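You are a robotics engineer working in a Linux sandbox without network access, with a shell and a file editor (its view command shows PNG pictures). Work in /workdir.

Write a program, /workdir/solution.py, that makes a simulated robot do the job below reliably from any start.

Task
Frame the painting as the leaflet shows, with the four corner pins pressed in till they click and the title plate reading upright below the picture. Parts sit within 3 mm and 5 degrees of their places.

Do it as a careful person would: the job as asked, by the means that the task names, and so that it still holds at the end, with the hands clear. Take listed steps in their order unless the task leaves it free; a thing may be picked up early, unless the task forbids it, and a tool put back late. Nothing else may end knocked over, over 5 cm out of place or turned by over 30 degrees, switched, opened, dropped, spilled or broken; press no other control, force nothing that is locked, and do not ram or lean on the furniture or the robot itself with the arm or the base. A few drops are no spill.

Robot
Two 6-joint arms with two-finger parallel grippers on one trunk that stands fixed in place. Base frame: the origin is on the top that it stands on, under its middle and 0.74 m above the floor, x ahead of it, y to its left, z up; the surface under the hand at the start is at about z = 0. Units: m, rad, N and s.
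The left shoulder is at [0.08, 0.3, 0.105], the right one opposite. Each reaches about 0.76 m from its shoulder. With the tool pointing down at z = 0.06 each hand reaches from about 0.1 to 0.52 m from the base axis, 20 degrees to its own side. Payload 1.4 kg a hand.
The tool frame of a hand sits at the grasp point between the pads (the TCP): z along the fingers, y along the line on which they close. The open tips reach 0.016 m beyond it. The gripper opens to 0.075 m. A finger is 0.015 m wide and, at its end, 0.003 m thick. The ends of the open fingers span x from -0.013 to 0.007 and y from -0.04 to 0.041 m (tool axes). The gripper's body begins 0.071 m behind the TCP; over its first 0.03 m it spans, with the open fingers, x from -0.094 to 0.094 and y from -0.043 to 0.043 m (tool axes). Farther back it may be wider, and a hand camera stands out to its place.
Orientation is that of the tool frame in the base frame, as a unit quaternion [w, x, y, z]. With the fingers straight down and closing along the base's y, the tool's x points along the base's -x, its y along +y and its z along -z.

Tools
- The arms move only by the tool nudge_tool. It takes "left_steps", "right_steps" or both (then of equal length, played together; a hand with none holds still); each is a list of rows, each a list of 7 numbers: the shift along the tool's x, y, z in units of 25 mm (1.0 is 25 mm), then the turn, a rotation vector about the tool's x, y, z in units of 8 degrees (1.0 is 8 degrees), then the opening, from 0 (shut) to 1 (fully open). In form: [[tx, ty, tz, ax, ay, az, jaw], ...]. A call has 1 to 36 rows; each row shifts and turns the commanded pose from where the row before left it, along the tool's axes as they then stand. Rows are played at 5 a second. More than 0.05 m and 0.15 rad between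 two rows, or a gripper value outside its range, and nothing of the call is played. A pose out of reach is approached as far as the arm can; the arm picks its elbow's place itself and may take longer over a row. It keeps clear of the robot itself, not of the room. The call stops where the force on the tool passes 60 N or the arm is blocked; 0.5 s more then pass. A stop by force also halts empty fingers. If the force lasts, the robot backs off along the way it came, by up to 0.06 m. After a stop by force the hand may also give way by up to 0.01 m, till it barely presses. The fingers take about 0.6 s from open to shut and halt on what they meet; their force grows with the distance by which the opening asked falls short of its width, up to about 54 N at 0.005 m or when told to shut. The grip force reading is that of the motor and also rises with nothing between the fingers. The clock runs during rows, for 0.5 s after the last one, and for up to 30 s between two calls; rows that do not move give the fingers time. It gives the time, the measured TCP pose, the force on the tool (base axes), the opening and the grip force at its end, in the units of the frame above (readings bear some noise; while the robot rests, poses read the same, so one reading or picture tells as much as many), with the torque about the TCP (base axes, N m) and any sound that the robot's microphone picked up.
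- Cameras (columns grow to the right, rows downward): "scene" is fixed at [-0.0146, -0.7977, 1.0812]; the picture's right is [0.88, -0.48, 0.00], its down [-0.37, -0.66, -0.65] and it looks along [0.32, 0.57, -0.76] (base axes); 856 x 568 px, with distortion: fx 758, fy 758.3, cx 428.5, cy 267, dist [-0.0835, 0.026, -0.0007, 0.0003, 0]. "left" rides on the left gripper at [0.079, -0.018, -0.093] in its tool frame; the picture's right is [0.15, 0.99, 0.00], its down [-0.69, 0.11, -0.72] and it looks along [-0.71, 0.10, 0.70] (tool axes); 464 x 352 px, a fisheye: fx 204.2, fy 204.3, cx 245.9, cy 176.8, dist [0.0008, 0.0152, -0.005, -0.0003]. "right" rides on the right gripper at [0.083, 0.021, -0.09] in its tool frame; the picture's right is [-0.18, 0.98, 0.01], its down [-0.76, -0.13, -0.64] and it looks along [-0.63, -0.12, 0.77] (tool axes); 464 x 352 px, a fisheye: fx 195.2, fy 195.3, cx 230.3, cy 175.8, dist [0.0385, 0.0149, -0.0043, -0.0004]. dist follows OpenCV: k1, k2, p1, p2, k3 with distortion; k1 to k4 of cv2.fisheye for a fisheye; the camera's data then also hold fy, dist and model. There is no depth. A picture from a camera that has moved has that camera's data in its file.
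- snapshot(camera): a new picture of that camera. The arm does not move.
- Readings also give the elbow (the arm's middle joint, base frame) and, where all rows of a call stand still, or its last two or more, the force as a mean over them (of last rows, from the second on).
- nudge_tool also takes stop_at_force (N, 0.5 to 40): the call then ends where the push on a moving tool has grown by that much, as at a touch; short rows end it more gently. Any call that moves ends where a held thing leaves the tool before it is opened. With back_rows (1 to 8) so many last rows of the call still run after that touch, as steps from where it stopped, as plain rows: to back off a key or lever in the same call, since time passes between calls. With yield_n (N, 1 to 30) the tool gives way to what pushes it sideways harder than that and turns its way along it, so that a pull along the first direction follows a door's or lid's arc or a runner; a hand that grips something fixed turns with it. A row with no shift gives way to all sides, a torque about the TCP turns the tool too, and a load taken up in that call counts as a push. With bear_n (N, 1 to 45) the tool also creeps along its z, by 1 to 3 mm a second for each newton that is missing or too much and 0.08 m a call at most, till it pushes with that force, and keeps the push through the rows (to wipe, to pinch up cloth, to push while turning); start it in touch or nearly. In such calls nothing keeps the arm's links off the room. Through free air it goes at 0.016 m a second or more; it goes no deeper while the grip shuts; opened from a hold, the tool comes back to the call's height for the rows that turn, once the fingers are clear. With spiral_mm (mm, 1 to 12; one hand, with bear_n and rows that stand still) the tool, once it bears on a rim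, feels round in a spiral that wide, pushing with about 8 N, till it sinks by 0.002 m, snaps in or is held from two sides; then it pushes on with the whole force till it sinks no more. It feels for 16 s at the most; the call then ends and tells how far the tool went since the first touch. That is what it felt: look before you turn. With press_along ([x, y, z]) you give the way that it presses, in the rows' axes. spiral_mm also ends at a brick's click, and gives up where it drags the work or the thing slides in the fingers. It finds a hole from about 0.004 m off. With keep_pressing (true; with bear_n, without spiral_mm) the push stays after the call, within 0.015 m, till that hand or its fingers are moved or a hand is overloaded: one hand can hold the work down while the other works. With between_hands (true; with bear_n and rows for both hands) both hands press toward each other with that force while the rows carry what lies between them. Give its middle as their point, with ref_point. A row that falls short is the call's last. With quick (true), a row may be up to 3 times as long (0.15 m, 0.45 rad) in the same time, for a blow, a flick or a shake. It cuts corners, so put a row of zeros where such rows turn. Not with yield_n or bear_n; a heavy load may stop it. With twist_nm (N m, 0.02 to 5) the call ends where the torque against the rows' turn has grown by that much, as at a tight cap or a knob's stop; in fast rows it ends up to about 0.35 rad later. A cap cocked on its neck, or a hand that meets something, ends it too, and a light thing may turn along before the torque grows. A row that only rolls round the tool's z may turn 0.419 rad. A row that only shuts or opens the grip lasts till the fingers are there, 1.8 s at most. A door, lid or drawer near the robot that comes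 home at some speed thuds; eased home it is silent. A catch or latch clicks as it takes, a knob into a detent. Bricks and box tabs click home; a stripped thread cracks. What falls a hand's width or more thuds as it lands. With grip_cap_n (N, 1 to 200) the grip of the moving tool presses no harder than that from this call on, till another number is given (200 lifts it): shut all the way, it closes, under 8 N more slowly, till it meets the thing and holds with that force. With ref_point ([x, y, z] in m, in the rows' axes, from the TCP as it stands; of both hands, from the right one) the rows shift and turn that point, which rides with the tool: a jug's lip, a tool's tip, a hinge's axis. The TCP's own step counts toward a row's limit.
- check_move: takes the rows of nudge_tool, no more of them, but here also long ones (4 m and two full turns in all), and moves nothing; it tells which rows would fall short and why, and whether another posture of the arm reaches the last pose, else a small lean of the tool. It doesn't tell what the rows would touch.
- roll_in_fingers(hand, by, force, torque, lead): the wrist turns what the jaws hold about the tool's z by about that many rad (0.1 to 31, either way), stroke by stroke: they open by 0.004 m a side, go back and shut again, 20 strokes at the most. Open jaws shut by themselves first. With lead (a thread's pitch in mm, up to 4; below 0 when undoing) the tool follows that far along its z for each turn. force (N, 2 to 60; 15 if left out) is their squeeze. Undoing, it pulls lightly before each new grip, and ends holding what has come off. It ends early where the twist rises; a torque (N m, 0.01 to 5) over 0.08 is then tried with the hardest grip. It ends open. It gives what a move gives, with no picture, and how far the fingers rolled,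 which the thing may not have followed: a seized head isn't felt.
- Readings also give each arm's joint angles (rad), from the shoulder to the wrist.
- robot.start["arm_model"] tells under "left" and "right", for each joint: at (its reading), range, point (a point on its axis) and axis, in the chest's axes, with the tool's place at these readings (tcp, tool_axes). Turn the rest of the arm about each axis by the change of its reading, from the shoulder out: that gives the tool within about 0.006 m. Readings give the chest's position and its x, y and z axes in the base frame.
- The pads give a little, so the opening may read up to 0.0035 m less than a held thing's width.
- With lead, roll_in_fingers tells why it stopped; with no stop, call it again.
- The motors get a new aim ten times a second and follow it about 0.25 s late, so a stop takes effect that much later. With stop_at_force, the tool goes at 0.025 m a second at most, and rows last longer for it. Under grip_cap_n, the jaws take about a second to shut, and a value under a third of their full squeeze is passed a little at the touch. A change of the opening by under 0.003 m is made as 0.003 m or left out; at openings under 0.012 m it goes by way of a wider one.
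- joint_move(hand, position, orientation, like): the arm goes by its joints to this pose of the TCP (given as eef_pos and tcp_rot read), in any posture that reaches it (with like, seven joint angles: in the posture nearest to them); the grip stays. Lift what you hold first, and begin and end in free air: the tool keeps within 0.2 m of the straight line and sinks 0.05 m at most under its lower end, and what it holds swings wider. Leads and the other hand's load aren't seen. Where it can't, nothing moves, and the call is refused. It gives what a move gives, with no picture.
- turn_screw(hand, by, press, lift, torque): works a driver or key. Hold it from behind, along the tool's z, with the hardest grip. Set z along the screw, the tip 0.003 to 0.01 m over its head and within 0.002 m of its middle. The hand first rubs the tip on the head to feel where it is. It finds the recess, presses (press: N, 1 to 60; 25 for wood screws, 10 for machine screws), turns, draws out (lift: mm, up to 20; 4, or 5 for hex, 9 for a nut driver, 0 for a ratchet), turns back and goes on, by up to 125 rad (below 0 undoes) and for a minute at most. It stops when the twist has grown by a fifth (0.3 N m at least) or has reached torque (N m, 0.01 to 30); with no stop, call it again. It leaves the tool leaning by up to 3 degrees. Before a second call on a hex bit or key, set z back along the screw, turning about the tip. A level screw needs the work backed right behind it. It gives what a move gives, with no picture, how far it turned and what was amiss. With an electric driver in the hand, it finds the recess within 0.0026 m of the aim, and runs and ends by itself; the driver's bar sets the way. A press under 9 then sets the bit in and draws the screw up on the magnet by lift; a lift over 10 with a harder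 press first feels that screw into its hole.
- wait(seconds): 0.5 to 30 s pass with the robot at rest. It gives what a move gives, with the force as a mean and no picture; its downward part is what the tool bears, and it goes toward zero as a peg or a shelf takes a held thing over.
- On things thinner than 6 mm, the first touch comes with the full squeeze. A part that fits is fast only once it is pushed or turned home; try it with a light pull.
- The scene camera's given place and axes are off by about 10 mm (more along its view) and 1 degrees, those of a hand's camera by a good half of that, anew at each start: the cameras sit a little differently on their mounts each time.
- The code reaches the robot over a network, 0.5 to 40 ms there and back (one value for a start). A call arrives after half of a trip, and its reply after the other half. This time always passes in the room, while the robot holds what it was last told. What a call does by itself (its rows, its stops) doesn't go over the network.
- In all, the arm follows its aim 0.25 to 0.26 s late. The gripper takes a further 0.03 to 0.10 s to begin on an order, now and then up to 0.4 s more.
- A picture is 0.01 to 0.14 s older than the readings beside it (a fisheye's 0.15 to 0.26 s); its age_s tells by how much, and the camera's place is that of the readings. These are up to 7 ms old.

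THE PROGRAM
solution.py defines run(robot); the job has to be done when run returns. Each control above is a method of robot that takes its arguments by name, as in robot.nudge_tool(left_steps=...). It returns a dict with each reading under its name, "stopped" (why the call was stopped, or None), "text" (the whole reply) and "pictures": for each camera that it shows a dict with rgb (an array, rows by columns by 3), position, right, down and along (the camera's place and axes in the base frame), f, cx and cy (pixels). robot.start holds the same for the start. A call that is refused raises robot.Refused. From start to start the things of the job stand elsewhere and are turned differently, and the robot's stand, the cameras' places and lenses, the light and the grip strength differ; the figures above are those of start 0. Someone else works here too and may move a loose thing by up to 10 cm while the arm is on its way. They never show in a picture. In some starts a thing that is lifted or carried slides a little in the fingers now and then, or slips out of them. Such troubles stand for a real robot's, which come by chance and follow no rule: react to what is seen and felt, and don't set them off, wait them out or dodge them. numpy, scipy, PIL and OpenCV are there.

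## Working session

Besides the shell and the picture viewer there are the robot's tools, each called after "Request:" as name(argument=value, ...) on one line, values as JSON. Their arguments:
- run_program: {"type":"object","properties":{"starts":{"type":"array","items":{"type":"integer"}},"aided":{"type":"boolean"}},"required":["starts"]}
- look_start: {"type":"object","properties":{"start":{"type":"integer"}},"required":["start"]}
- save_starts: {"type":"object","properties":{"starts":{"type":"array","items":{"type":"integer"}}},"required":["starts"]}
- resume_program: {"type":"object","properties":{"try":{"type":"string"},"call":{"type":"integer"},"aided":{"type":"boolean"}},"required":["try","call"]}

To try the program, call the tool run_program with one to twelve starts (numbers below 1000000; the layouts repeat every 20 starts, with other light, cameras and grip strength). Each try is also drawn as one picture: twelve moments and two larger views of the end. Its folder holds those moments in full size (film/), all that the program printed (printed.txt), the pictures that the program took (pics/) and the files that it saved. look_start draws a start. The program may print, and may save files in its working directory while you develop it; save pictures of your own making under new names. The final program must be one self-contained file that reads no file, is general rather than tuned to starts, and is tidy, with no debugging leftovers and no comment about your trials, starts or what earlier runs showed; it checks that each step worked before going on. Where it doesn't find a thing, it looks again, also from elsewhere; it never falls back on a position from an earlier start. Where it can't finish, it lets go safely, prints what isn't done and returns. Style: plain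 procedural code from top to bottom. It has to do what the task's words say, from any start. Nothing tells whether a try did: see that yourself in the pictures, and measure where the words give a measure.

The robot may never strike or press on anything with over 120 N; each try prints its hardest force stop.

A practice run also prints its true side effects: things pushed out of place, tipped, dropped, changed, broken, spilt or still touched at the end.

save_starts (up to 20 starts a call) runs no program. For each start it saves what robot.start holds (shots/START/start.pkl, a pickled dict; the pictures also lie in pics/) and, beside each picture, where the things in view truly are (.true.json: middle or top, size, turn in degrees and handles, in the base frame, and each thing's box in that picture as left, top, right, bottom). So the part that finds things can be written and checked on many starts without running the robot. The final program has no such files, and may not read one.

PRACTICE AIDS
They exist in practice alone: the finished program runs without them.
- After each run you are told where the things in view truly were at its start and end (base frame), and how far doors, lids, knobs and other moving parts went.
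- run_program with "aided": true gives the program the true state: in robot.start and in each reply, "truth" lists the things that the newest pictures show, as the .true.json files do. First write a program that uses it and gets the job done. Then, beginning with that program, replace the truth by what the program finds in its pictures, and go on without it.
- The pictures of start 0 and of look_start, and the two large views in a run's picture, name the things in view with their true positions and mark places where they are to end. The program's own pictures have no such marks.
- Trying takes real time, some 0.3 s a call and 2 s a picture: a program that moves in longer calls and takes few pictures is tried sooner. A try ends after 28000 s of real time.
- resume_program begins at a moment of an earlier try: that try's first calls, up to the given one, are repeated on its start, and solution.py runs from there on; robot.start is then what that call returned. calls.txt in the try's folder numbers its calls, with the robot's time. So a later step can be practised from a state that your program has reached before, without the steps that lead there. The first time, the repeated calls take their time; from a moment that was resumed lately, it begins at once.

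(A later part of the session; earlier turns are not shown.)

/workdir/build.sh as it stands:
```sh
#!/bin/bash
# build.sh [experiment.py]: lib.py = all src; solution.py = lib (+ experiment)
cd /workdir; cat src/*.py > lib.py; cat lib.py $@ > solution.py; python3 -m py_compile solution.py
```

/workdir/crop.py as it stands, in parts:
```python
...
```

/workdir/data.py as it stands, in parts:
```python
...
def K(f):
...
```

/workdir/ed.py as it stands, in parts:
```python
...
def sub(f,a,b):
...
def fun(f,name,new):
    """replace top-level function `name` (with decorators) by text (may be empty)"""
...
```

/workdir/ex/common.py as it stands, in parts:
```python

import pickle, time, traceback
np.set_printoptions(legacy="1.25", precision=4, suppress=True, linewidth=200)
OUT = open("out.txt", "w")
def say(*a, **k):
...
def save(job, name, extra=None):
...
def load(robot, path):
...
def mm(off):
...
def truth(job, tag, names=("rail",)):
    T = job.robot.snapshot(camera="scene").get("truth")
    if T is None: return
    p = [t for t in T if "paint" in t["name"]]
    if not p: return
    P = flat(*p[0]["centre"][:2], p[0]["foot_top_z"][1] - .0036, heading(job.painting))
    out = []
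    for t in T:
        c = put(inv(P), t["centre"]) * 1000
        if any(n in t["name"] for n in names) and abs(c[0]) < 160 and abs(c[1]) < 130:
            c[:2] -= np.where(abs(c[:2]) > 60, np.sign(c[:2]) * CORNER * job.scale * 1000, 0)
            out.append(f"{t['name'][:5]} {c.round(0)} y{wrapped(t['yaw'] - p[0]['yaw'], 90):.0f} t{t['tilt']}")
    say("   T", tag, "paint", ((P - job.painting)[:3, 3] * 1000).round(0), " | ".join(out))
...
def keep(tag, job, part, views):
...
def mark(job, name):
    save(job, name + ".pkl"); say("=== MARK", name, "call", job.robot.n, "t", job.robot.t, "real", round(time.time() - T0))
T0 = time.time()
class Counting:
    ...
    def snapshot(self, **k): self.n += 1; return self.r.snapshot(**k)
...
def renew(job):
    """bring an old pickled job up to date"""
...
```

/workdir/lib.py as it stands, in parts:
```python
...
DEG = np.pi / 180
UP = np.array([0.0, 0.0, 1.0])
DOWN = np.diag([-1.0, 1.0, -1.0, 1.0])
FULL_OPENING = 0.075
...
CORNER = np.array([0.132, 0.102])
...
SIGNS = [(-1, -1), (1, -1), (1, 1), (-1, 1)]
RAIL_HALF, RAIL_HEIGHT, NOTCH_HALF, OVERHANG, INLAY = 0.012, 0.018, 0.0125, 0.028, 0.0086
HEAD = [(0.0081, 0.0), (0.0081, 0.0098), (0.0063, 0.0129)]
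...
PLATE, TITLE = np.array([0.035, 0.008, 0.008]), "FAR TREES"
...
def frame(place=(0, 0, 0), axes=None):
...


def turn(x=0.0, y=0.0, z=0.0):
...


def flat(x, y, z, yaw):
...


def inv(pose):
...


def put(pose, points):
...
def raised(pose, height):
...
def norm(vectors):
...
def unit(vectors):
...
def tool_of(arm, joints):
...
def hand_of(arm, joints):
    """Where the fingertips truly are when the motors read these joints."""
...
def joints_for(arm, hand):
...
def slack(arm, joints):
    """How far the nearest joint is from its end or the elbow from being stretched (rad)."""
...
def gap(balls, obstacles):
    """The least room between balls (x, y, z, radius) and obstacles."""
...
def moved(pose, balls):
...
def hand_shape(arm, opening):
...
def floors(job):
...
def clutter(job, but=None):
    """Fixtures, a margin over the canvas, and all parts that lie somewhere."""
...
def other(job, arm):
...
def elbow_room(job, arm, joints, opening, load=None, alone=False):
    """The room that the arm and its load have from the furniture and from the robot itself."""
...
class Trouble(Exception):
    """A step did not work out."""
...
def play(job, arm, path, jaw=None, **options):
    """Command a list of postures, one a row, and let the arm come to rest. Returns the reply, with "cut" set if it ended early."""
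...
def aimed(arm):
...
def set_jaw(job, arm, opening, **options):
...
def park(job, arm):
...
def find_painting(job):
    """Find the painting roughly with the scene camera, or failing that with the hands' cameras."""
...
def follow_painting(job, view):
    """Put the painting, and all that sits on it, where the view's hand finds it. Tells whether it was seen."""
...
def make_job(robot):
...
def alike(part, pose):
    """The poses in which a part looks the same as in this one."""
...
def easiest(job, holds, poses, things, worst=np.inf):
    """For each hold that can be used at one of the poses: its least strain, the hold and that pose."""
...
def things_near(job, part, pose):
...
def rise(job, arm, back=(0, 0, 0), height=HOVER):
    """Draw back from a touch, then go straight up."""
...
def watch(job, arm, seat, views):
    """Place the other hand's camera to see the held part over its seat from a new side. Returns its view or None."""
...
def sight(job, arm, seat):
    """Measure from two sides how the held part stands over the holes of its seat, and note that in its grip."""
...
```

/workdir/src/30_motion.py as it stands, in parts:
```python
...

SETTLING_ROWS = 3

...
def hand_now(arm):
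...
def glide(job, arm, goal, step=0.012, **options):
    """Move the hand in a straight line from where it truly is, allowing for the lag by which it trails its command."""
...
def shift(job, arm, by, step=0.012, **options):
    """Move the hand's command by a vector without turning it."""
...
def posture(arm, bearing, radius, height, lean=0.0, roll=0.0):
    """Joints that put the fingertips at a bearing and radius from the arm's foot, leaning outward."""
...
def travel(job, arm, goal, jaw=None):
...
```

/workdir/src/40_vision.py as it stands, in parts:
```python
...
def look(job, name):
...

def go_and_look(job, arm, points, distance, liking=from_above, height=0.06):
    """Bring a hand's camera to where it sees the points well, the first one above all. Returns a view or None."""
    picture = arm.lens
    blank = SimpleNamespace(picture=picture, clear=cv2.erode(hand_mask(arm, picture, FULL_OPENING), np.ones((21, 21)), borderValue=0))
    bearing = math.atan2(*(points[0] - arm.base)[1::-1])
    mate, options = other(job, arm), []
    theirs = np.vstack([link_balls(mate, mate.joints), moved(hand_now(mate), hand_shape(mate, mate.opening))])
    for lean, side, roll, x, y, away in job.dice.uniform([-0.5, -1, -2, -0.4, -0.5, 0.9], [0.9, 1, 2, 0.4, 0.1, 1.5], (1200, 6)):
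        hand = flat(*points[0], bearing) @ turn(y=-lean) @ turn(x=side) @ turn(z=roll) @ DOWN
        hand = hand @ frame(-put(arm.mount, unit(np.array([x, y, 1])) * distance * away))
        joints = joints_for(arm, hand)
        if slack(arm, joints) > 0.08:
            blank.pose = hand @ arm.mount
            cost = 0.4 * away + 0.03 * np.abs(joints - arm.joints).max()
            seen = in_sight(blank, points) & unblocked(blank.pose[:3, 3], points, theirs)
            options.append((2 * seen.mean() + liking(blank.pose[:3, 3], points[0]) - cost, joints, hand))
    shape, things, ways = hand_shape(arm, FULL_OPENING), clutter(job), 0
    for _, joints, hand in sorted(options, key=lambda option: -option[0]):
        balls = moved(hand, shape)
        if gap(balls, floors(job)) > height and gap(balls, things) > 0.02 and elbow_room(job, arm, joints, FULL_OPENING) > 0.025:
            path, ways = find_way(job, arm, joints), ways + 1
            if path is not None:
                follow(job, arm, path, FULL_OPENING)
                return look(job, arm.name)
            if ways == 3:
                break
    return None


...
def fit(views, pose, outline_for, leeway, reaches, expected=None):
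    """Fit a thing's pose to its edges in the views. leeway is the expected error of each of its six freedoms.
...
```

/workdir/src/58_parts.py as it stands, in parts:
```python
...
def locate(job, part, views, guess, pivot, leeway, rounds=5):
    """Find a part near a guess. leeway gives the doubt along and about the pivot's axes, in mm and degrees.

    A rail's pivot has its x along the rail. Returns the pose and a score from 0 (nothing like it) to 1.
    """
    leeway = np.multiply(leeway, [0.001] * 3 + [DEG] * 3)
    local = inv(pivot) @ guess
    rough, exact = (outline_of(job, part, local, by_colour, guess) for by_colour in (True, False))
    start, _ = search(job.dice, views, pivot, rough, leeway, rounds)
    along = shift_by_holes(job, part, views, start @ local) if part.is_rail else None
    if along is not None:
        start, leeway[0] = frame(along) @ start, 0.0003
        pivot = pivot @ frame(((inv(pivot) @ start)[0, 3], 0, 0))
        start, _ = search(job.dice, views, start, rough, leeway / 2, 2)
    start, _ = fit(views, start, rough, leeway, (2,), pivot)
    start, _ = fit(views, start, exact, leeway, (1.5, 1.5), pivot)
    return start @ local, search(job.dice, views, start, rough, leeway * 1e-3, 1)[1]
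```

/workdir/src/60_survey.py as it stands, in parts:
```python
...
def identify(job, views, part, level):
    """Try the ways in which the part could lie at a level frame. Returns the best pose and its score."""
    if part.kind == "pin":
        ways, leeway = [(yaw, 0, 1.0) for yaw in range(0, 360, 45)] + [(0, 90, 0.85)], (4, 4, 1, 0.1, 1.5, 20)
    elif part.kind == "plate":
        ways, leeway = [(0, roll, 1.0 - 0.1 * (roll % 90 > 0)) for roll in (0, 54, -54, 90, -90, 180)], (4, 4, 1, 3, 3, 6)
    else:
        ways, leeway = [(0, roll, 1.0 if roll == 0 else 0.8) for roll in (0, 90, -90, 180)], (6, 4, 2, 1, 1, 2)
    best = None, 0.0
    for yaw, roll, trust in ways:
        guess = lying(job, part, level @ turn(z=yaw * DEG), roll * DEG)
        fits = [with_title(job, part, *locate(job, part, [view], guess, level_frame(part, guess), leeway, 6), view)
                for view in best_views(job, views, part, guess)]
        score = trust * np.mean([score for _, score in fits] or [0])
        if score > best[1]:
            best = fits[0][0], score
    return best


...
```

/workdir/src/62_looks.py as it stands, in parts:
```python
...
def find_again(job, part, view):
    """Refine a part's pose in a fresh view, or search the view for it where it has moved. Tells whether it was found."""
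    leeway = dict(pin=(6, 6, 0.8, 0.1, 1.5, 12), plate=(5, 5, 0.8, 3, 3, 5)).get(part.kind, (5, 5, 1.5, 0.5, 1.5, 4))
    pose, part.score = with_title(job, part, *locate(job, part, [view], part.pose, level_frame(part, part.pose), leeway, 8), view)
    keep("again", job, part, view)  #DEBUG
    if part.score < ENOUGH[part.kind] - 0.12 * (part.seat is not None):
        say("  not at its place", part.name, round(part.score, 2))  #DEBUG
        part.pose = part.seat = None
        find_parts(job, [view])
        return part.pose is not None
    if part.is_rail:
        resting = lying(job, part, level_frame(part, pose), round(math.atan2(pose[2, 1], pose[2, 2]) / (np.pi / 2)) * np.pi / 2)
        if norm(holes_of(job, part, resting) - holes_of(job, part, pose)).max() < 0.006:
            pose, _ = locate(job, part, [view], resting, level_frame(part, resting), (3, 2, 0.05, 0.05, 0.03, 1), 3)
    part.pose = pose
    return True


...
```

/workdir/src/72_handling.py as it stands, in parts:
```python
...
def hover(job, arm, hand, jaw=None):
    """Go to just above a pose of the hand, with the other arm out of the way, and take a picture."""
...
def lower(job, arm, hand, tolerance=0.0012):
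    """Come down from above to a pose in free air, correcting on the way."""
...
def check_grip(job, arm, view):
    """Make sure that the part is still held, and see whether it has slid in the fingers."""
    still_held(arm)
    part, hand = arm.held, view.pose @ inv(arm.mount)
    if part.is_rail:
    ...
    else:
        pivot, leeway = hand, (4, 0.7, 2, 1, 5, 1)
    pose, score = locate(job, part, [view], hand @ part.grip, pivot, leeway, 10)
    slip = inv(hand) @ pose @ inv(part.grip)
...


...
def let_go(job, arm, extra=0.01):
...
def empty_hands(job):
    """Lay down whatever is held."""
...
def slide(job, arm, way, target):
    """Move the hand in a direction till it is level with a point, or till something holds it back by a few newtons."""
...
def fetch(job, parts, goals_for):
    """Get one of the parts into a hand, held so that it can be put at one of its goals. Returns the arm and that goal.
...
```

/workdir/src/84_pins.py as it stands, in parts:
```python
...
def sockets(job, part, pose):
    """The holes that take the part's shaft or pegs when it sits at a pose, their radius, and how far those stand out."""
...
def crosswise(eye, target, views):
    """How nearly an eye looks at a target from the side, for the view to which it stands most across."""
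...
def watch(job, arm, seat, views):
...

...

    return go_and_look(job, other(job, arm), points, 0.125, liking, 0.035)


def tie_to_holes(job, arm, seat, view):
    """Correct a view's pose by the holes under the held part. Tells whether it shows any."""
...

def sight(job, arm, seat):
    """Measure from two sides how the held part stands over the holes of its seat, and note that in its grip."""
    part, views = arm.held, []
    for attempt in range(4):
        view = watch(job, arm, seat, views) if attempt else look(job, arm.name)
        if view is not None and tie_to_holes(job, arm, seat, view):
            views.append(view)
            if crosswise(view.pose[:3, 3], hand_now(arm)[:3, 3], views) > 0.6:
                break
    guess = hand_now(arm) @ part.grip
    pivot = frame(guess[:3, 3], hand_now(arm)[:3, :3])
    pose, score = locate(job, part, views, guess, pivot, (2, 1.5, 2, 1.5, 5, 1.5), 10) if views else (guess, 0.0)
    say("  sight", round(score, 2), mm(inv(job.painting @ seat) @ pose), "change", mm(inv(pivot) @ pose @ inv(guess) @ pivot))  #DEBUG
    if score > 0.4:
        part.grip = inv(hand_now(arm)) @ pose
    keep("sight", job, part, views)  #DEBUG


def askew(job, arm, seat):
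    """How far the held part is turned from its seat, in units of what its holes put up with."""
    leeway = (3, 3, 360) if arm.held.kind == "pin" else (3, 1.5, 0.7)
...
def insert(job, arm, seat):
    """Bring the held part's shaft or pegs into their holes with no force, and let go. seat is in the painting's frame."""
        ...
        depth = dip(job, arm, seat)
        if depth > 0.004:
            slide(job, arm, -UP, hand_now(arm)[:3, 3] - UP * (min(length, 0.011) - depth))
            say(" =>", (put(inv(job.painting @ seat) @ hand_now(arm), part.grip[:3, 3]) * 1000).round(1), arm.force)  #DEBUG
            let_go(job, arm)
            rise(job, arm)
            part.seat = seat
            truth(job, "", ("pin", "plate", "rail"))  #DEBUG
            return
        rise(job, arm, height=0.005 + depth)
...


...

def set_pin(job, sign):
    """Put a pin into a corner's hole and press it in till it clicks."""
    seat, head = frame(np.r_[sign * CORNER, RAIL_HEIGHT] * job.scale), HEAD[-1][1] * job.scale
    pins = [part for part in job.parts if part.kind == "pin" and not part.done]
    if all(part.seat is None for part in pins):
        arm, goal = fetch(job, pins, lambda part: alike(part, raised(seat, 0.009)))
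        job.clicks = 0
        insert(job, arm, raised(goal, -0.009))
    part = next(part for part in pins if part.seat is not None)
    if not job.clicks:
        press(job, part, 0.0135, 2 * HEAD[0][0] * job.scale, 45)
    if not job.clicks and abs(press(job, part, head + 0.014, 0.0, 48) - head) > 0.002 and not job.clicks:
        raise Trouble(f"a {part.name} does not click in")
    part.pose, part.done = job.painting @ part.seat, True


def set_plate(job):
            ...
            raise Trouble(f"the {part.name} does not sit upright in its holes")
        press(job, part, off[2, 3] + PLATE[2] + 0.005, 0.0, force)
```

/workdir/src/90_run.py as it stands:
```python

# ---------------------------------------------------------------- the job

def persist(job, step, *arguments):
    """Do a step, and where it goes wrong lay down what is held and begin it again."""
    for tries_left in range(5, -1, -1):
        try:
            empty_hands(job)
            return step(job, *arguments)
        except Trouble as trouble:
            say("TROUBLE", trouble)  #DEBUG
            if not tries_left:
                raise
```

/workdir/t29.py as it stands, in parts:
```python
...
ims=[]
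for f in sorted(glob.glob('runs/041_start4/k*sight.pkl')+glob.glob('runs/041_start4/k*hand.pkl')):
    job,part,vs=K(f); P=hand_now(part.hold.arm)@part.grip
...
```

Request:
resume_program(try="040_start4", call=708)

```text
start 4: the program ran to its end; ended at 1374 s after 120 calls; force stops 0; side effects: none; picture: runs/043_start4/film.png
truly, at the start (base frame, m): drilled frame rail middle [0.346, 0.382, 0.009], turned -179.0 degrees; long frame rail middle [0.274, 0.312, 0.009], turned 2.0 degrees; short frame rail middle [0.316, -0.114, 0.009], turned -179.0 degrees; short frame rail middle [0.506, -0.178, 0.009], turned 19.0 degrees; title plate middle [0.42, 0.47, 0.009], turned 26.0 degrees; corner pin middle [0.367, -0.222, 0.009], turned -17.0 degrees; corner pin middle [0.378, -0.321, 0.005], turned 38.0 degrees; corner pin middle [0.231, -0.335, 0.005], turned -165.0 degrees; corner pin middle [0.506, -0.297, 0.009], turned 13.0 degrees; mounted painting middle [0.355, 0.106, 0.007], turned -87.0 degrees; framing board middle [0.355, 0.106, 0.013], turned -87.0 degrees; framing leaflet middle [0.618, 0.121, 0.122], turned -87.0 degrees
truly, at the end (base frame, m): drilled frame rail middle [0.273, 0.107, 0.018], turned 91.0 degrees; long frame rail middle [0.466, 0.11, 0.018], turned -89.0 degrees; short frame rail middle [0.371, -0.017, 0.018], turned -179.0 degrees; short frame rail middle [0.369, 0.234, 0.018], turned -179.0 degrees; title plate middle [0.42, 0.471, 0.009], turned 26.0 degrees; corner pin middle [0.274, -0.018, 0.021], turned -102.0 degrees; corner pin middle [0.378, -0.321, 0.005], turned 38.0 degrees; corner pin middle [0.231, -0.335, 0.005], turned -165.0 degrees; corner pin middle [0.468, -0.016,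 0.021], turned -44.0 degrees; mounted painting middle [0.369, 0.108, 0.007], turned -89.0 degrees; framing board middle [0.357, 0.107, 0.013], turned -87.0 degrees; framing leaflet middle [0.618, 0.121, 0.122], turned -87.0 degrees
```

```bash
cd /workdir; R=$(ls -d runs/* | tail -1); echo $R; cut -c1-330 $R/out.txt | tail -70
```

```text
runs/043_start4
2 travel [0.0] | glide [0.0] | glide [0.0] | shift [0.0] | shift [0.0] | 
3 travel [0.0] | glide [0.0] | glide [0.0] | shift [0.0] | shift [0.0] | 
5 travel [0.0] | glide [0.0] | glide [0.0] | shift [0.0] | shift [0.0] | 
2 travel [0.0] | glide [0.0] | glide [0.0] | shift [0.0] | shift [0.0] | 
3 travel [0.0] | glide [0.0] | glide [0.0] | shift [0.0] | shift [0.0] | 
5 travel [0.0] | glide [0.0] | glide [0.0] | shift [0.0] | shift [0.0] | 
2 travel [0.0] | glide [0.0] | glide [0.0] | shift [0.0] | shift [0.0] | 
3 travel [0.0] | glide [0.0] | glide [0.0] | shift [0.0] | shift [0.0] | 
5 travel [0.0] | glide [0.0] | glide [0.0] | shift [0.0] | shift [0.0] | 
2 travel [0.0] | glide [0.0] | glide [0.0] | shift [0.0] | shift [0.3] | 
3 travel [0.0] | glide [0.0] | glide [0.0] | shift [0.0] | shift [0.0] | 
5 travel [0.0] | glide [0.0] | glide [0.0] | shift [0.0] | shift [0.0] | 
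```

```bash
cd /workdir
sed -i 's/^SETTLING_ROWS = 3/SETTLING_ROWS = 2/' src/30_motion.py
cat > ex/servo.py <<'E'
CALL = 708
def main(robot):
    job = renew(load(robot, "/workdir/runs/040_start4/end.pkl")[0])
    arm = job.arms[1]
    for r, lean in ((.3, .1), (.42, .1), (.46, 0.05), (.45, .7), (.58, .7)):
        g = posture(arm, -.1, r, .06, lean, .5); h = hand_of(arm, g); say("posture", r, lean, g.round(2))
        for gain in (.5, .75, 1.0):
            for rep in range(2):
                travel(job, arm, joints_for(arm, frame(job.dice.normal(size=3) * .004) @ raised(h, .03)))
                for height in (0.02, 0.008): glide(job, arm, raised(h, height), 0.006)
                out = []
                for step in range(8):
                    miss = h[:3, 3] - hand_now(arm)[:3, 3]; out.append(round(norm(miss[:2]) * 1000, 1))
                    shift(job, arm, np.r_[gain * miss[:2], np.clip(0.6 * (miss[2] + 0.0015), -0.0017, 0.002)], 0.003)
                a = hand_now(arm)[:3, 3]; shift(job, arm, -UP * .005, .0015)
                say("  gain", gain, out, "z", round(miss[2] * 1000, 1), "descent", ((hand_now(arm)[:3, 3] - a) * 1000).round(1))
                rise(job, arm)
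E
./build.sh ex/common.py ex/servo.py
```

```text
(no output)
```

Request:
resume_program(try="040_start4", call=708)

```text
start 4: the program ran to its end; ended at 1387 s after 157 calls; force stops 0; side effects: none; picture: runs/044_start4/film.png
truly, at the start (base frame, m): drilled frame rail middle [0.346, 0.382, 0.009], turned -179.0 degrees; long frame rail middle [0.274, 0.312, 0.009], turned 2.0 degrees; short frame rail middle [0.316, -0.114, 0.009], turned -179.0 degrees; short frame rail middle [0.506, -0.178, 0.009], turned 19.0 degrees; title plate middle [0.42, 0.47, 0.009], turned 26.0 degrees; corner pin middle [0.367, -0.222, 0.009], turned -17.0 degrees; corner pin middle [0.378, -0.321, 0.005], turned 38.0 degrees; corner pin middle [0.231, -0.335, 0.005], turned -165.0 degrees; corner pin middle [0.506, -0.297, 0.009], turned 13.0 degrees; mounted painting middle [0.355, 0.106, 0.007], turned -87.0 degrees; framing board middle [0.355, 0.106, 0.013], turned -87.0 degrees; framing leaflet middle [0.618, 0.121, 0.122], turned -87.0 degrees
truly, at the end (base frame, m): drilled frame rail middle [0.273, 0.107, 0.018], turned 91.0 degrees; long frame rail middle [0.466, 0.11, 0.018], turned -89.0 degrees; short frame rail middle [0.371, -0.017, 0.018], turned -179.0 degrees; short frame rail middle [0.369, 0.234, 0.018], turned -179.0 degrees; title plate middle [0.42, 0.471, 0.009], turned 26.0 degrees; corner pin middle [0.274, -0.018, 0.021], turned -102.0 degrees; corner pin middle [0.378, -0.321, 0.005], turned 38.0 degrees; corner pin middle [0.231, -0.335, 0.005], turned -165.0 degrees; corner pin middle [0.468, -0.016, 0.021], turned -44.0 degrees; mounted painting middle [0.369, 0.108, 0.007], turned -89.0 degrees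; framing board middle [0.357, 0.107, 0.013], turned -87.0 degrees; framing leaflet middle [0.618, 0.121, 0.122], turned -87.0 degrees
```

```bash
cd /workdir; R=$(ls -d runs/* | tail -1); echo $R; cut -c1-330 $R/out.txt | tail -70
```

```text
runs/044_start4
posture 0.3 0.1 [-0.01  0.15  1.61 -1.89 -0.03  0.5 ]
  gain 0.5 [0.7, 0.3, 0.3, 0.2, 0.2, 0.4, 0.4, 0.4] z -1.4 descent [ 1.  -0.  -4.2]
  gain 0.5 [0.4, 0.1, 0.9, 0.2, 0.6, 0.6, 0.6, 0.6] z -1.8 descent [-0.6 -0.6 -4. ]
  gain 0.75 [0.7, 1.0, 0.2, 0.5, 0.2, 0.2, 0.2, 0.2] z -1.7 descent [-0.2  0.1 -5.1]
  gain 0.75 [0.3, 0.8, 0.5, 0.3, 1.1, 0.6, 0.6, 0.7] z -1.1 descent [ 0.2 -0.6 -4.1]
  gain 1.0 [0.1, 0.9, 0.6, 0.3, 1.0, 0.2, 1.0, 0.3] z -1.4 descent [ 0.3  0.1 -3.8]
  gain 1.0 [1.5, 1.1, 0.7, 0.4, 0.3, 0.3, 0.3, 0.3] z -1.6 descent [ 0.1  0.6 -3.8]
posture 0.42 0.1 [-0.04  0.62  0.95 -1.7  -0.02  0.52]
  gain 0.5 [0.4, 0.8, 0.9, 0.3, 0.3, 0.7, 0.6, 0.6] z -1.5 descent [-1.5 -0.8 -3.7]
  gain 0.5 [0.6, 0.6, 0.5, 0.8, 0.6, 0.6, 0.2, 0.2] z -1.5 descent [ 0.7 -0.  -4.6]
  gain 0.75 [0.5, 1.0, 0.5, 0.6, 0.6, 0.6, 0.4, 0.4] z -1.3 descent [-0.4  0.  -4.6]
  gain 0.75 [0.4, 0.4, 0.5, 0.6, 0.4, 0.5, 0.6, 0.6] z -1.2 descent [ 2.4 -0.1 -2.6]
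  gain 1.0 [0.5, 0.4, 0.5, 0.1, 0.1, 0.3, 0.3, 0.3] z -1.6 descent [-0.9  0.  -4.2]
  gain 1.0 [0.5, 0.1, 0.1, 0.1, 0.7, 0.7, 0.8, 0.6] z -0.7 descent [-0.5  0.  -4. ]
posture 0.46 0.05 [-0.04  0.94  0.4  -1.42 -0.02  0.53]
Traceback (most recent call last):
  File "solution.py", line 2196, in run
    main(Counting(robot, globals().get("CALL", 0)))
    ~~~~^^^^^^^^^^^^^^^^^^^^^^^^^^^^^^^^^^^^^^^^^^^
  File "solution.py", line 2215, in main
    travel(job, arm, joints_for(arm, frame(job.dice.normal(size=3) * .004) @ raised(h, .03)))
    ~~~~~~^^^^^^^^^^^^^^^^^^^^^^^^^^^^^^^^^^^^^^^^^^^^^^^^^^^^^^^^^^^^^^^^^^^^^^^^^^^^^^^^^^^
  File "solution.py", line 458, in travel
    follow(job, arm, find_way(job, arm, goal), jaw)
    ~~~~~~^^^^^^^^^^^^^^^^^^^^^^^^^^^^^^^^^^^^^^^^^
  File "solution.py", line 454, in follow
    raise Trouble(f"the {arm.name} arm was held up: {reply['stopped'] or 'out of reach'}")
<run_path>.Trouble: the right arm was held up: out of reach
```

```bash
cd /workdir && cat > t38.py <<'E'
from data import *
import lib,time
lib.say=print
def fake_follow(job,arm,path,jaw=None): arm.joints=path[-1]; arm.aim=tool_of(arm,path[-1])
lib.follow=fake_follow
lib.look=lambda job,name:SimpleNamespace(pose=[hand_now(a)@a.mount for a in job.arms if a.name==name][0])
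fw=lib.find_way
def find_way(job,arm,goal):
    t=time.time();p=fw(job,arm,goal); print('  way',p is not None and len(p),round(time.time()-t,1),goal.round(2)); return p
lib.find_way=find_way
for f in sorted(glob.glob('runs/041_start4/k*sight.pkl')):
    job,part,vs=K(f); arm=part.hold.arm; P=inv(job.painting)@hand_now(arm)@part.grip; seat=flat(*P[:2,3],.017,0)
    o=other(job,arm); print(f,o.name,o.joints.round(2),o.jaw,elbow_room(job,o,o.joints,.075))
    vs=[]
    for k in range(2):
        v=watch(job,arm,seat,vs)
        if v: vs.append(v); print((put(inv(job.painting@seat),v.pose[:3,3])*100).round())
E
python3 t38.py
```

```text
runs/041_start4/k004_sight.pkl left [ 0.62 -0.58  2.2  -1.61 -0.93 -1.93] 0.075 0.036056032198869985
  way 6 0.0 [ 0.35 -0.62  2.3  -1.89 -0.7  -1.8 ]
[-15.  -6.   5.]
  way 39 0.1 [ 0.23  0.4   1.56 -1.56 -0.51  0.3 ]
[-3.  3. 15.]
runs/041_start4/k005_sight.pkl left [ 0.7  -0.41  2.22 -1.84 -0.57  0.04] 0.075 0.02709640391990944
  way 27 0.1 [ 0.57 -0.08  1.91 -1.75 -0.72 -0.88]
[-13.  -8.  10.]
  way 13 0.0 [ 0.27  0.25  1.56 -1.45 -0.75 -1.75]
[-15.   3.   8.]
runs/041_start4/k012_sight.pkl right [-0.42 -0.11  1.47 -1.64 -0.03  0.06] 0.075 0.08510800797920845
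runs/041_start4/k016_sight.pkl right [-0.42 -0.11  1.47 -1.64 -0.03  0.06] 0.075 0.08510800797920845
```

```bash
cd /workdir && cat > t39.py <<'E'
from data import *
for f in sorted(glob.glob('runs/041_start4/k*sight.pkl'))[2:]:
    job,part,vs=K(f); a=part.hold.arm; P=hand_now(a)@part.grip; arm=other(job,a); p=P[:3,3]-UP*.025
    bearing = math.atan2(*(p - arm.base)[1::-1]); print(p,bearing,arm.low,arm.high,norm(p-arm.base))
    R=[]
    for lean, side, roll, x, y, away in job.dice.uniform([-0.5, -1, -2, -0.4, -0.5, 0.9], [0.9, 1, 2, 0.4, 0.1, 1.5], (1200, 6)):
        hand = flat(*p, bearing) @ turn(y=-lean) @ turn(x=side) @ turn(z=roll) @ DOWN
        hand = hand @ frame(-put(arm.mount, unit(np.array([x, y, 1])) * .125 * away))
        j = joints_for(arm, hand)
        if slack(arm,j)>.08:
            b=moved(hand,hand_shape(arm,.075)); R.append([gap(b,floors(job)),gap(b,clutter(job)),elbow_room(job,arm,j,.075),lean,away])
    R=np.array(R);print(len(R),(R[:,:3]>[.035,.02,.025]).sum(0),(R[:,:3]>[.035,.02,.025]).all(1).sum(),R.max(0))
print(arm.mount, put(inv(arm.mount),np.zeros(3)))
E
python3 t39.py
```

```text
[0.467 0.238 0.037] 0.9238449775919633 [-2.583 -1.536 -0.205 -4.437 -1.536 -2.06 ] [ 3.019  2.06   2.814 -1.366  1.536  2.059] 0.6780155719740462
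57 [10  7  3] 0 [0.074 0.051 0.031 0.898 1.492]
[0.274 0.104 0.022] 1.083936236352938 [-2.583 -1.536 -0.205 -4.437 -1.536 -2.06 ] [ 3.019  2.06   2.814 -1.366  1.536  2.059] 0.46426691088699246
656 [165 201   2] 0 [0.078 0.064 0.028 0.899 1.5  ]
[[-0.255 -0.735 -0.628  0.081]
 [ 0.966 -0.166 -0.198  0.023]
 [ 0.041 -0.657  0.753 -0.109]
 [ 0.     0.     0.     1.   ]] [ 0.003 -0.008  0.138]
```

```bash
cd /workdir && grep press runs/041_start4/out.txt | sed 's/.*T  paint/T/' ; cat runs/040_start4/out.txt | cut -c1-200; grep -v "^\[" runs/039_start4/out.txt | cut -c1-260 | tail -32
```

```text
  press left [ 0.  0. -1.] 0.0147[-0.  1. -2.] 7[-1.  0. -4.] 17[-1.  0. -6.] 23[-2. -2. -9.] 26[ -2.  -2. -12.] 26   ! 790 {'heard': 'snap'} None
T [ 0. -2. -1.] drill [1. 0. 9.] y0 t0 | long  [0. 2. 9.] y0 t0 | short [0. 2. 9.] y0 t0 | short [-0.  0.  9.] y0 t0 | corne [ 1.  0. 12.] y-12 t0 | corne [ 3.  1. 28.] y-12 t16 | corne [ 1. -1. 13.] y-20 t0 | corne [ 0.  1. 12.] y-44 t0
  press left [ 0.  0. -1.] 0.0[-2.  3. -1.] 3[-2.  4. -3.] 8[-2.  4. -4.] 12[ -3.   0. -10.] 6[ -4.  -0. -11.] 13[ -5.  -0. -12.] 16[ -6.  -1. -13.] 20[ -6.  -1. -14.] 22[ -8.  -1. -15.] 26[ -7.  -3. -19.] 26   ! 887 {'heard': 'snap'} None
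press right [ 0.49    0.7381  0.8938 -1.7444  0.1398 -1.981 ] [-0.1736  0.     -0.9848] [0. 1. 0.]
   T  paint [-2.  1. -1.] corne [ 1. -0. 12.] y-12 t0 | corne [-0.  2. 19.] y-43 t7
[-1.4 -0.7 10.1] [-2.  5.  5.] 0.0154
   T  paint [-2.  1. -1.] corne [ 1. -0. 12.] y-12 t0 | corne [-0.  2. 19.] y-43 t7
[-1.9 -1.1  9.7] [-1.  5.  8.] 0.0154
   T  paint [-2.  1. -1.] corne [ 1. -0. 12.] y-12 t0 | corne [-0.  2. 19.] y-43 t7
[-2.4 -1.3  8.7] [ 2.  3. 10.] 0.0154
   T  paint [-2.  1. -1.] corne [ 1. -0. 12.] y-12 t0 | corne [-0.  2. 19.] y-43 t6
[-2.  -1.9  7.1] [ 4.  2. 16.] 0.0154
   T  paint [-2.  1. -1.] corne [ 1. -0. 12.] y-12 t0 | corne [-0.  2. 18.] y-44 t6
[-2.6 -1.2  6. ] [ 4. -0. 14.] 0.0154
   T  paint [-2.  1. -1.] corne [ 1. -0. 12.] y-13 t0 | corne [-1.  2. 17.] y-45 t6
[-2.3 -1.7  3.1] [ 7.  1. 17.] 0.0154
   T  paint [-2.  1. -1.] corne [ 1. -0. 12.] y-13 t0 | corne [-1.  2. 15.] y-45 t6
   ! 704 {'heard': 'snap'} None
[-2.7 -1.8  0.4] [ 7. -0. 20.] 0.0154
   T  paint [-2.  1. -1.] corne [ 1. -0. 12.] y-13 t0 | corne [-1.  2. 12.] y-45 t5
   T  paint [-2.  1. -1.] drill [0. 0. 9.] y0 t0 | long  [-1.  1.  9.] y0 t0 | short [0. 1. 9.] y0 t0 | short [-1.  1.  9.] y0 t0 | corne [ 1.  1. 12.] y-13 t0 | corne [-0.  2. 12.] y-45 t1
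=== MARK end call 708 t 1164.1 real 264
plan corner pin [ 0.299 -0.101 -0.001] (3.6, True)
take corner pin right score 0.92 [-1.5  -2.99  1.67] [-0.05  0.11  0.05] cost 3.6 [ 0.64 -0.19 -0.74]
  opening 0.015 0.0161 [-4.7   0.69  3.1 ] [ 0.25 -0.72  1.01]
  in hand 0.89 [-1.5  -0.48  3.67] [-0.44  7.13  0.77] 0.015
    view right True [[-2.3, -0.3, 2.1]] [14.  1.  4.]    view left True [[1.8, -1.0, -1.2]] [-12. -10.   7.]  sight 0.86 [-2.94  0.4  33.26] [ -1.08  -5.12 -15.06]
    view right False [] [15.  1.  2.]    view left True [[2.5, -1.5, -1.5]] [-12. -10.   6.]  sight 0.9 [ 6.55 -1.81 27.39] [  4.2    0.94 -14.97]
   T  paint [-1.  1. -0.] corne [-4.  2. 34.] y-11 t13
    view right False [] [13.  2.  2.]    view left True [[0.8, -1.4, -0.5]] [-12. -10.   7.]  sight 0.92 [-5.55  0.95 35.3 ] [ -0.46   6.34 -14.38]
    view right True [[-0.5, 2.6, 0.0]] [14.  2.  4.]    view left True [[0.7, -1.3, -0.5]] [-12. -10.   7.]  sight 0.92 [-0.83  1.89 33.36] [ -2.6    1.47 -14.91]
   T  paint [-1.  1. -0.] corne [ 1.  2. 26.] y-13 t4
 => [ -1.3  -0.5 -12.1] [-0.4 -3.3  7. ]
   T  paint [-1.  1. -0.] drill [-0.  0.  9.] y0 t0 | long  [-2.  2.  9.] y0 t0 | short [0. 2. 9.] y0 t0 | short [-1.  1.  9.] y0 t0 | corne [ 1.  2. 21.] y-13 t4
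=== MARK pin-1 call 594 t 1012.4 real 770
press right [ 0.836   0.3071  1.4548 -1.7894 -0.0162 -1.539 ] [ 0.  0. -1.]
   ! 605 {'heard': 'snap'} None
   T  paint [ 1. -0. -0.] drill [-1.  0.  9.] y0 t0 | long  [-1.  2.  9.] y0 t0 | short [-1. -0.  9.] y0 t0 | short [-1.  2.  9.] y0 t0 | corne [-1. -1. 12.] y-13 t0
   T  paint [ 1. -0. -0.] drill [-1.  0.  9.] y0 t0 | long  [-1.  2.  9.] y0 t0 | short [-1. -0.  9.] y0 t0 | short [-1.  2.  9.] y0 t0 | corne [-1. -1. 12.] y-13 t0
plan corner pin [ 0.417  0.082 -0.002] (4.3, True)
take corner pin right score 0.76 [-0.77  2.56  3.4 ] [1.32 2.42 1.66] cost 4.3 [ 0.57  0.14 -0.81]
  opening 0.0147 0.0161 [ 0.53 -0.06  0.23] [-0.33  0.07 -0.12]
  in hand 0.8 [-0.77  0.08  1.83] [-0.15  1.26 -0.05] 0.0147
    view right True [] [ 3.  3. 17.]    view left True [[-0.5, 2.4, 1.4]] [-17.  -3.   7.]  sight 0.9 [-0.5  -0.39 37.9 ] [  2.21   2.41 -15.02]
   T  paint [ 1. -2. -1.] corne [-1. -1. 12.] y-13 t0 | corne [-0.  0. 28.] y-42 t1
 => [-3.  -1.5 -9.5] [ 0.1 -4.9 16.5]
   T  paint [ 2.  0. -1.] drill [-0.  0.  9.] y0 t0 | long  [0. 2. 9.] y0 t0 | short [0. 1. 9.] y0 t0 | short [-0.  1.  9.] y0 t0 | corne [ 1. -1. 12.] y-13 t0 | corne [ 2.  0. 26.] y-42 t3
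=== MARK pin1 call 653 t 1095.3 real 872
press right [ 0.719   0.6751  0.9188 -1.8244 -0.0192  1.735 ] [-0.1228  0.1228 -0.9848]
   T  paint [ 2.  1. -2.] drill [ 0. -1.  9.] y0 t0 | long  [-0.  1.  9.] y0 t0 | short [0. 1. 9.] y0 t0 | short [-0.  1.  9.] y1 t0 | corne [ 1. -0. 12.] y-12 t0 | corne [-1.  2. 19.] y-43 t10
   T  paint [ 2.  1. -2.] drill [0. 0. 9.] y0 t0 | long  [-0.  1.  9.] y0 t0 | short [0. 1. 9.] y0 t0 | short [-0.  1.  9.] y1 t0 | corne [ 1. -0. 12.] y-12 t0 | corne [-0.  2. 19.] y-44 t9
=== MARK end call 679 t 1133.6 real 918
```

```bash
cd /workdir
python3 - <<'E'
from ed import *
sub('40_vision.py','job.dice.uniform([-0.5, -1, -2, -0.4, -0.5, 0.9], [0.9, 1, 2, 0.4, 0.1, 1.5], (1200, 6))','job.dice.uniform([-0.5, -1, -2, -0.7, -0.8, 0.9], [1.1, 1, 2, 0.7, 0.1, farthest], (1800, 6))')
sub('40_vision.py','def go_and_look(job, arm, points, distance, liking=from_above, height=0.06):','def go_and_look(job, arm, points, distance, liking=from_above, height=0.06, farthest=1.5):')
sub('84_pins.py','points, 0.125, liking, 0.035)','points, 0.13, liking, 0.035, 2.2)')
sub('58_parts.py','''    start, _ = fit(views, start, rough, leeway, (2,), pivot)
''','''    leeway = leeway if part.is_rail else leeway / 4
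    start, _ = fit(views, start, rough, leeway, (2,), pivot)
''')
sub('62_looks.py','dict(pin=(6, 6, 0.8, 0.1, 1.5, 12), plate=(5, 5, 0.8, 3, 3, 5))','dict(pin=(2, 5, 0.8, 0.1, 1, 5), plate=(2.5, 2.5, 0.8, 1.5, 2, 3))')
sub('60_survey.py','(4, 4, 1, 3, 3, 6)','(4, 4, 1, 2, 3, 6)')
sub('72_handling.py','(4, 0.7, 2, 1, 5, 1)','(3, 0.7, 1.5, 0.5, 3, 1)')
fun('84_pins.py','sight','''
def sight(job, arm, seat):
    """Measure from two sides how the held part stands over the holes of its seat, and note that in its grip."""
    part, views, own = arm.held, [], look(job, arm.name)
    for attempt in range(4):
        view = watch(job, arm, seat, views) if attempt else own
        if view is not None and tie_to_holes(job, arm, seat, view):
            views.append(view)
            if crosswise(view.pose[:3, 3], hand_now(arm)[:3, 3], views) > 0.6:
                break
    else:
        views += [own] * all(view is not own for view in views)
    guess = hand_now(arm) @ part.grip
    pivot = frame(guess[:3, 3], hand_now(arm)[:3, :3])
    pose, score = locate(job, part, views, guess, pivot, (2.5, 2, 2.5, 1, 5, 1.5), 10)
    say("  sight", round(score, 2), mm(inv(job.painting @ seat) @ pose), "change", mm(inv(pivot) @ pose @ inv(guess) @ pivot))  #DEBUG
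    if score > 0.4:
        part.grip = inv(hand_now(arm)) @ pose
    keep("sight", job, part, views)  #DEBUG
''')
fun('84_pins.py','dip','''
def ease_off(job, arm, lag):
    """Stop pressing: command where the arm is, plus the lag that it had in free air."""
    play(job, arm, np.linspace(aimed(arm), arm.joints + lag, 5)[1:])


def dip(job, arm, seat):
    """Ease the held part's shaft or pegs down into their holes till they meet something. Returns how deep they got."""
    _, _, length = sockets(job, arm.held, seat)
    tip, hole = put(arm.held.grip, -UP * length), put(job.painting, seat[:3, 3])
    for step in range(14):
        miss = hole - put(hand_now(arm), tip)
        if miss[2] > -0.003 and norm(miss[:2]) < 0.0004 + 0.00004 * step:
            break
        shift(job, arm, np.r_[0.7 * miss[:2], np.clip(0.6 * (miss[2] + 0.0015), -0.002, 0.002)], 0.003)
    say("  dip", step, (miss @ job.painting[:3, :3] * -1000).round(1), round(askew(job, arm, seat), 1), round(arm.force[2]), end=" ->")  #DEBUG
    lag, free = aimed(arm) - arm.joints, arm.force[2]
    for _ in range(11):
        if arm.force[2] < free + 9 and miss[2] < length + 0.002:
            shift(job, arm, np.r_[0.5 * miss[:2], -0.0025 if miss[2] < 0.004 else -0.004], 0.0015)
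            miss = hole - put(hand_now(arm), tip)
            say((miss @ job.painting[:3, :3] * -1000).round(1), round(arm.force[2]), end="")  #DEBUG
    truth(job, "", (arm.held.kind,))  #DEBUG
    ease_off(job, arm, lag)
    return miss[2] if norm(miss[:2]) < 0.005 else 0.0
''')
sub('84_pins.py','''        if depth > 0.004:
            slide(job, arm, -UP, hand_now(arm)[:3, 3] - UP * (min(length, 0.011) - depth))
            say(" =>", (put(inv(job.painting @ seat) @ hand_now(arm), part.grip[:3, 3]) * 1000).round(1), arm.force)  #DEBUG
            let_go(job, arm)
            rise(job, arm)
            part.seat = seat
            truth(job, "", ("pin", "plate", "rail"))  #DEBUG
''','''        if depth > 0.006:
            part.seat, part.squared = seat, hand_now(arm)[:3, 1] @ job.painting[:3, :3]
            let_go(job, arm)
            rise(job, arm)
            truth(job, "", (part.kind,))  #DEBUG
''')
fun('84_pins.py','press','''
def press(job, part, width, force):
    """Press a part down in its seat till it clicks or up to a force. Returns how far it stood proud before.

    With a width it is gripped, across the way that it was last gripped, which sets it straight; else shut fingertips push on its top.
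    """
    height = 0.0035 if width else part.points[:, 2].max() + 0.004
    hands = [turn(z=yaw * DEG) @ turn(y=lean * DEG) @ DOWN for yaw, lean in product(range(0, 360, 15), range(-35, 36, 5))]
    holds = [SimpleNamespace(arm=arm, hand=hand, width=width, cost=6 * norm(hand[:2, 2]) + 2 * abs(hand[:3, 1] @ part.squared))
             for arm, hand in product(job.arms, hands)]
    spot = put(inv(job.painting) @ part.pose, UP * height)
    options = easiest(job, holds, [job.painting @ frame(spot)], things_near(job, part, part.pose))
    if not options:
        raise Trouble(f"no hand can press on the {part.name}")
    arm, hand = options[0][1].arm, options[0][1].hand
    view = hover(job, arm, job.painting @ frame(spot) @ hand, 0.05)
    follow_painting(job, view)
    pose, score = locate(job, part, [view], part.pose, job.painting @ part.seat, (1, 1, 5, 4, 4, 0.5), 10)
    keep("press", job, part, view)  #DEBUG
    part.pose, part.squared = pose if score > 0.45 else part.pose, hand[:3, 1]
    hand = frame(put(part.pose, UP * height), job.painting[:3, :3]) @ hand
    set_jaw(job, arm, 2.2 * width)
    lower(job, arm, hand)
    lag, clicks = aimed(arm) - arm.joints, job.clicks
    set_jaw(job, arm, 0.0)
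    there = abs(arm.opening - width) < 0.004
    say("  press", arm.name, round(score, 2), mm(inv(job.painting @ part.seat) @ pose), hand[:3, 2].round(2), arm.opening, end="")  #DEBUG
    for _ in range(22):
        if there and job.clicks == clicks and arm.force[2] < force:
            shift(job, arm, np.r_[0.4 * (hand - hand_now(arm))[:2, 3], -0.004], 0.002)
            say(((hand_now(arm) - hand)[:3, 3] @ job.painting[:3, :3] * 1000).round().astype(int), round(arm.force[2]), end="")  #DEBUG
    ease_off(job, arm, lag)
    set_jaw(job, arm, 1.8 * width)
    rise(job, arm)
    truth(job, "", (part.kind,))  #DEBUG
    if not there:
        part.pose = part.seat = None
        raise Trouble(f"the {part.name} is not in its hole")
    return (part.pose - job.painting @ part.seat)[2, 3]
''')
fun('84_pins.py','set_pin','''
def set_pin(job, sign):
    """Put a pin into a corner's hole and press it in till it clicks."""
    seat = frame(np.r_[sign * CORNER, RAIL_HEIGHT] * job.scale)
    pins = [part for part in job.parts if part.kind == "pin" and not part.done]
    if all(part.seat is None for part in pins):
        arm, goal = fetch(job, pins, lambda part: alike(part, raised(seat, 0.009)))
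        job.clicks = 0
        insert(job, arm, raised(goal, -0.009))
    part = next(part for part in pins if part.seat is not None)
    for width in np.array([2, 2, 0]) * HEAD[0][0] * job.scale:
        if job.clicks or press(job, part, width, 45) < 0.0015 or job.clicks:
            part.pose, part.done = job.painting @ part.seat, True
            return
    raise Trouble(f"a {part.name} does not click in")
''')
sub('84_pins.py','press(job, part, off[2, 3] + PLATE[2] + 0.005, 0.0, force)','press(job, part, 0.0, force)')
open('src/90_run.py','w').write('''

# ---------------------------------------------------------------- the job

def persist(job, step, *arguments):
    """Do a step, and where it goes wrong lay down what is held and begin it again."""
    for tries_left in range(5, -1, -1):
        try:
            empty_hands(job)
            return step(job, *arguments)
        except Trouble as trouble:
            say("TROUBLE", trouble)  #DEBUG
            if not tries_left:
                raise
        finally:  #DEBUG
            mark(job, step.__name__)  #DEBUG


def withdraw(job):
    """Take both hands, open, clear of the work."""
    for arm in job.arms:
        park(job, arm)
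        set_jaw(job, arm, FULL_OPENING)


def frame_painting(job):
    find_painting(job)
    persist(job, calibrate)
    persist(job, find_all, job.parts)
    persist(job, clear_the_way)
    plain, drilled = persist(job, sort_long_rails)
    persist(job, lay_long_rail, plain, 1)
    persist(job, lay_long_rail, drilled, -1)
    for side in (1, -1):
        persist(job, lay_short_rail, side)
    for part in job.parts:
        if not part.done:
            part.pose = None
    for sign in sorted(SIGNS):
        persist(job, set_pin, sign)
    persist(job, set_plate)


def run(robot):
    job = make_job(robot)
    try:
        frame_painting(job)
    except (Trouble, robot.Refused) as trouble:
        print(f"Stopped because {trouble}. Not in place: {', '.join(part.name for part in job.parts if not part.done)}.")
    try:
        persist(job, withdraw)
    except (Trouble, robot.Refused) as trouble:
        print(f"The hands are not clear because {trouble}.")
''')
E
python3 - <<'E'
s=open('/workdir/ex/common.py').read()
s=s.replace('import pickle, time, traceback\n','import pickle, time, traceback\nwhole = run\n',1)
s=s.replace('''    save(job, name + ".pkl"); say("=== MARK", name, "call", job.robot.n, "t", job.robot.t, "real", round(time.time() - T0))''','''    h = job.holds; job.holds = {}; save(job, f"m{job.robot.n}.pkl"); job.holds = h
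    say("=== MARK", name, "call", job.robot.n, "t", job.robot.t, "real", round(time.time() - T0), "cpu", round(time.process_time()))''')
s=s.replace('''    T = job.robot.snapshot(camera="scene").get("truth")
''','''    if "truth" not in job.robot.start: return say()
    T = job.robot.snapshot(camera="scene").get("truth")
''')
open('/workdir/ex/common.py','w').write(s)
open('/workdir/ex/full.py','w').write('def main(robot):\n    whole(robot)\n')
E
./build.sh ex/common.py ex/full.py
```

```text
(no output)
```

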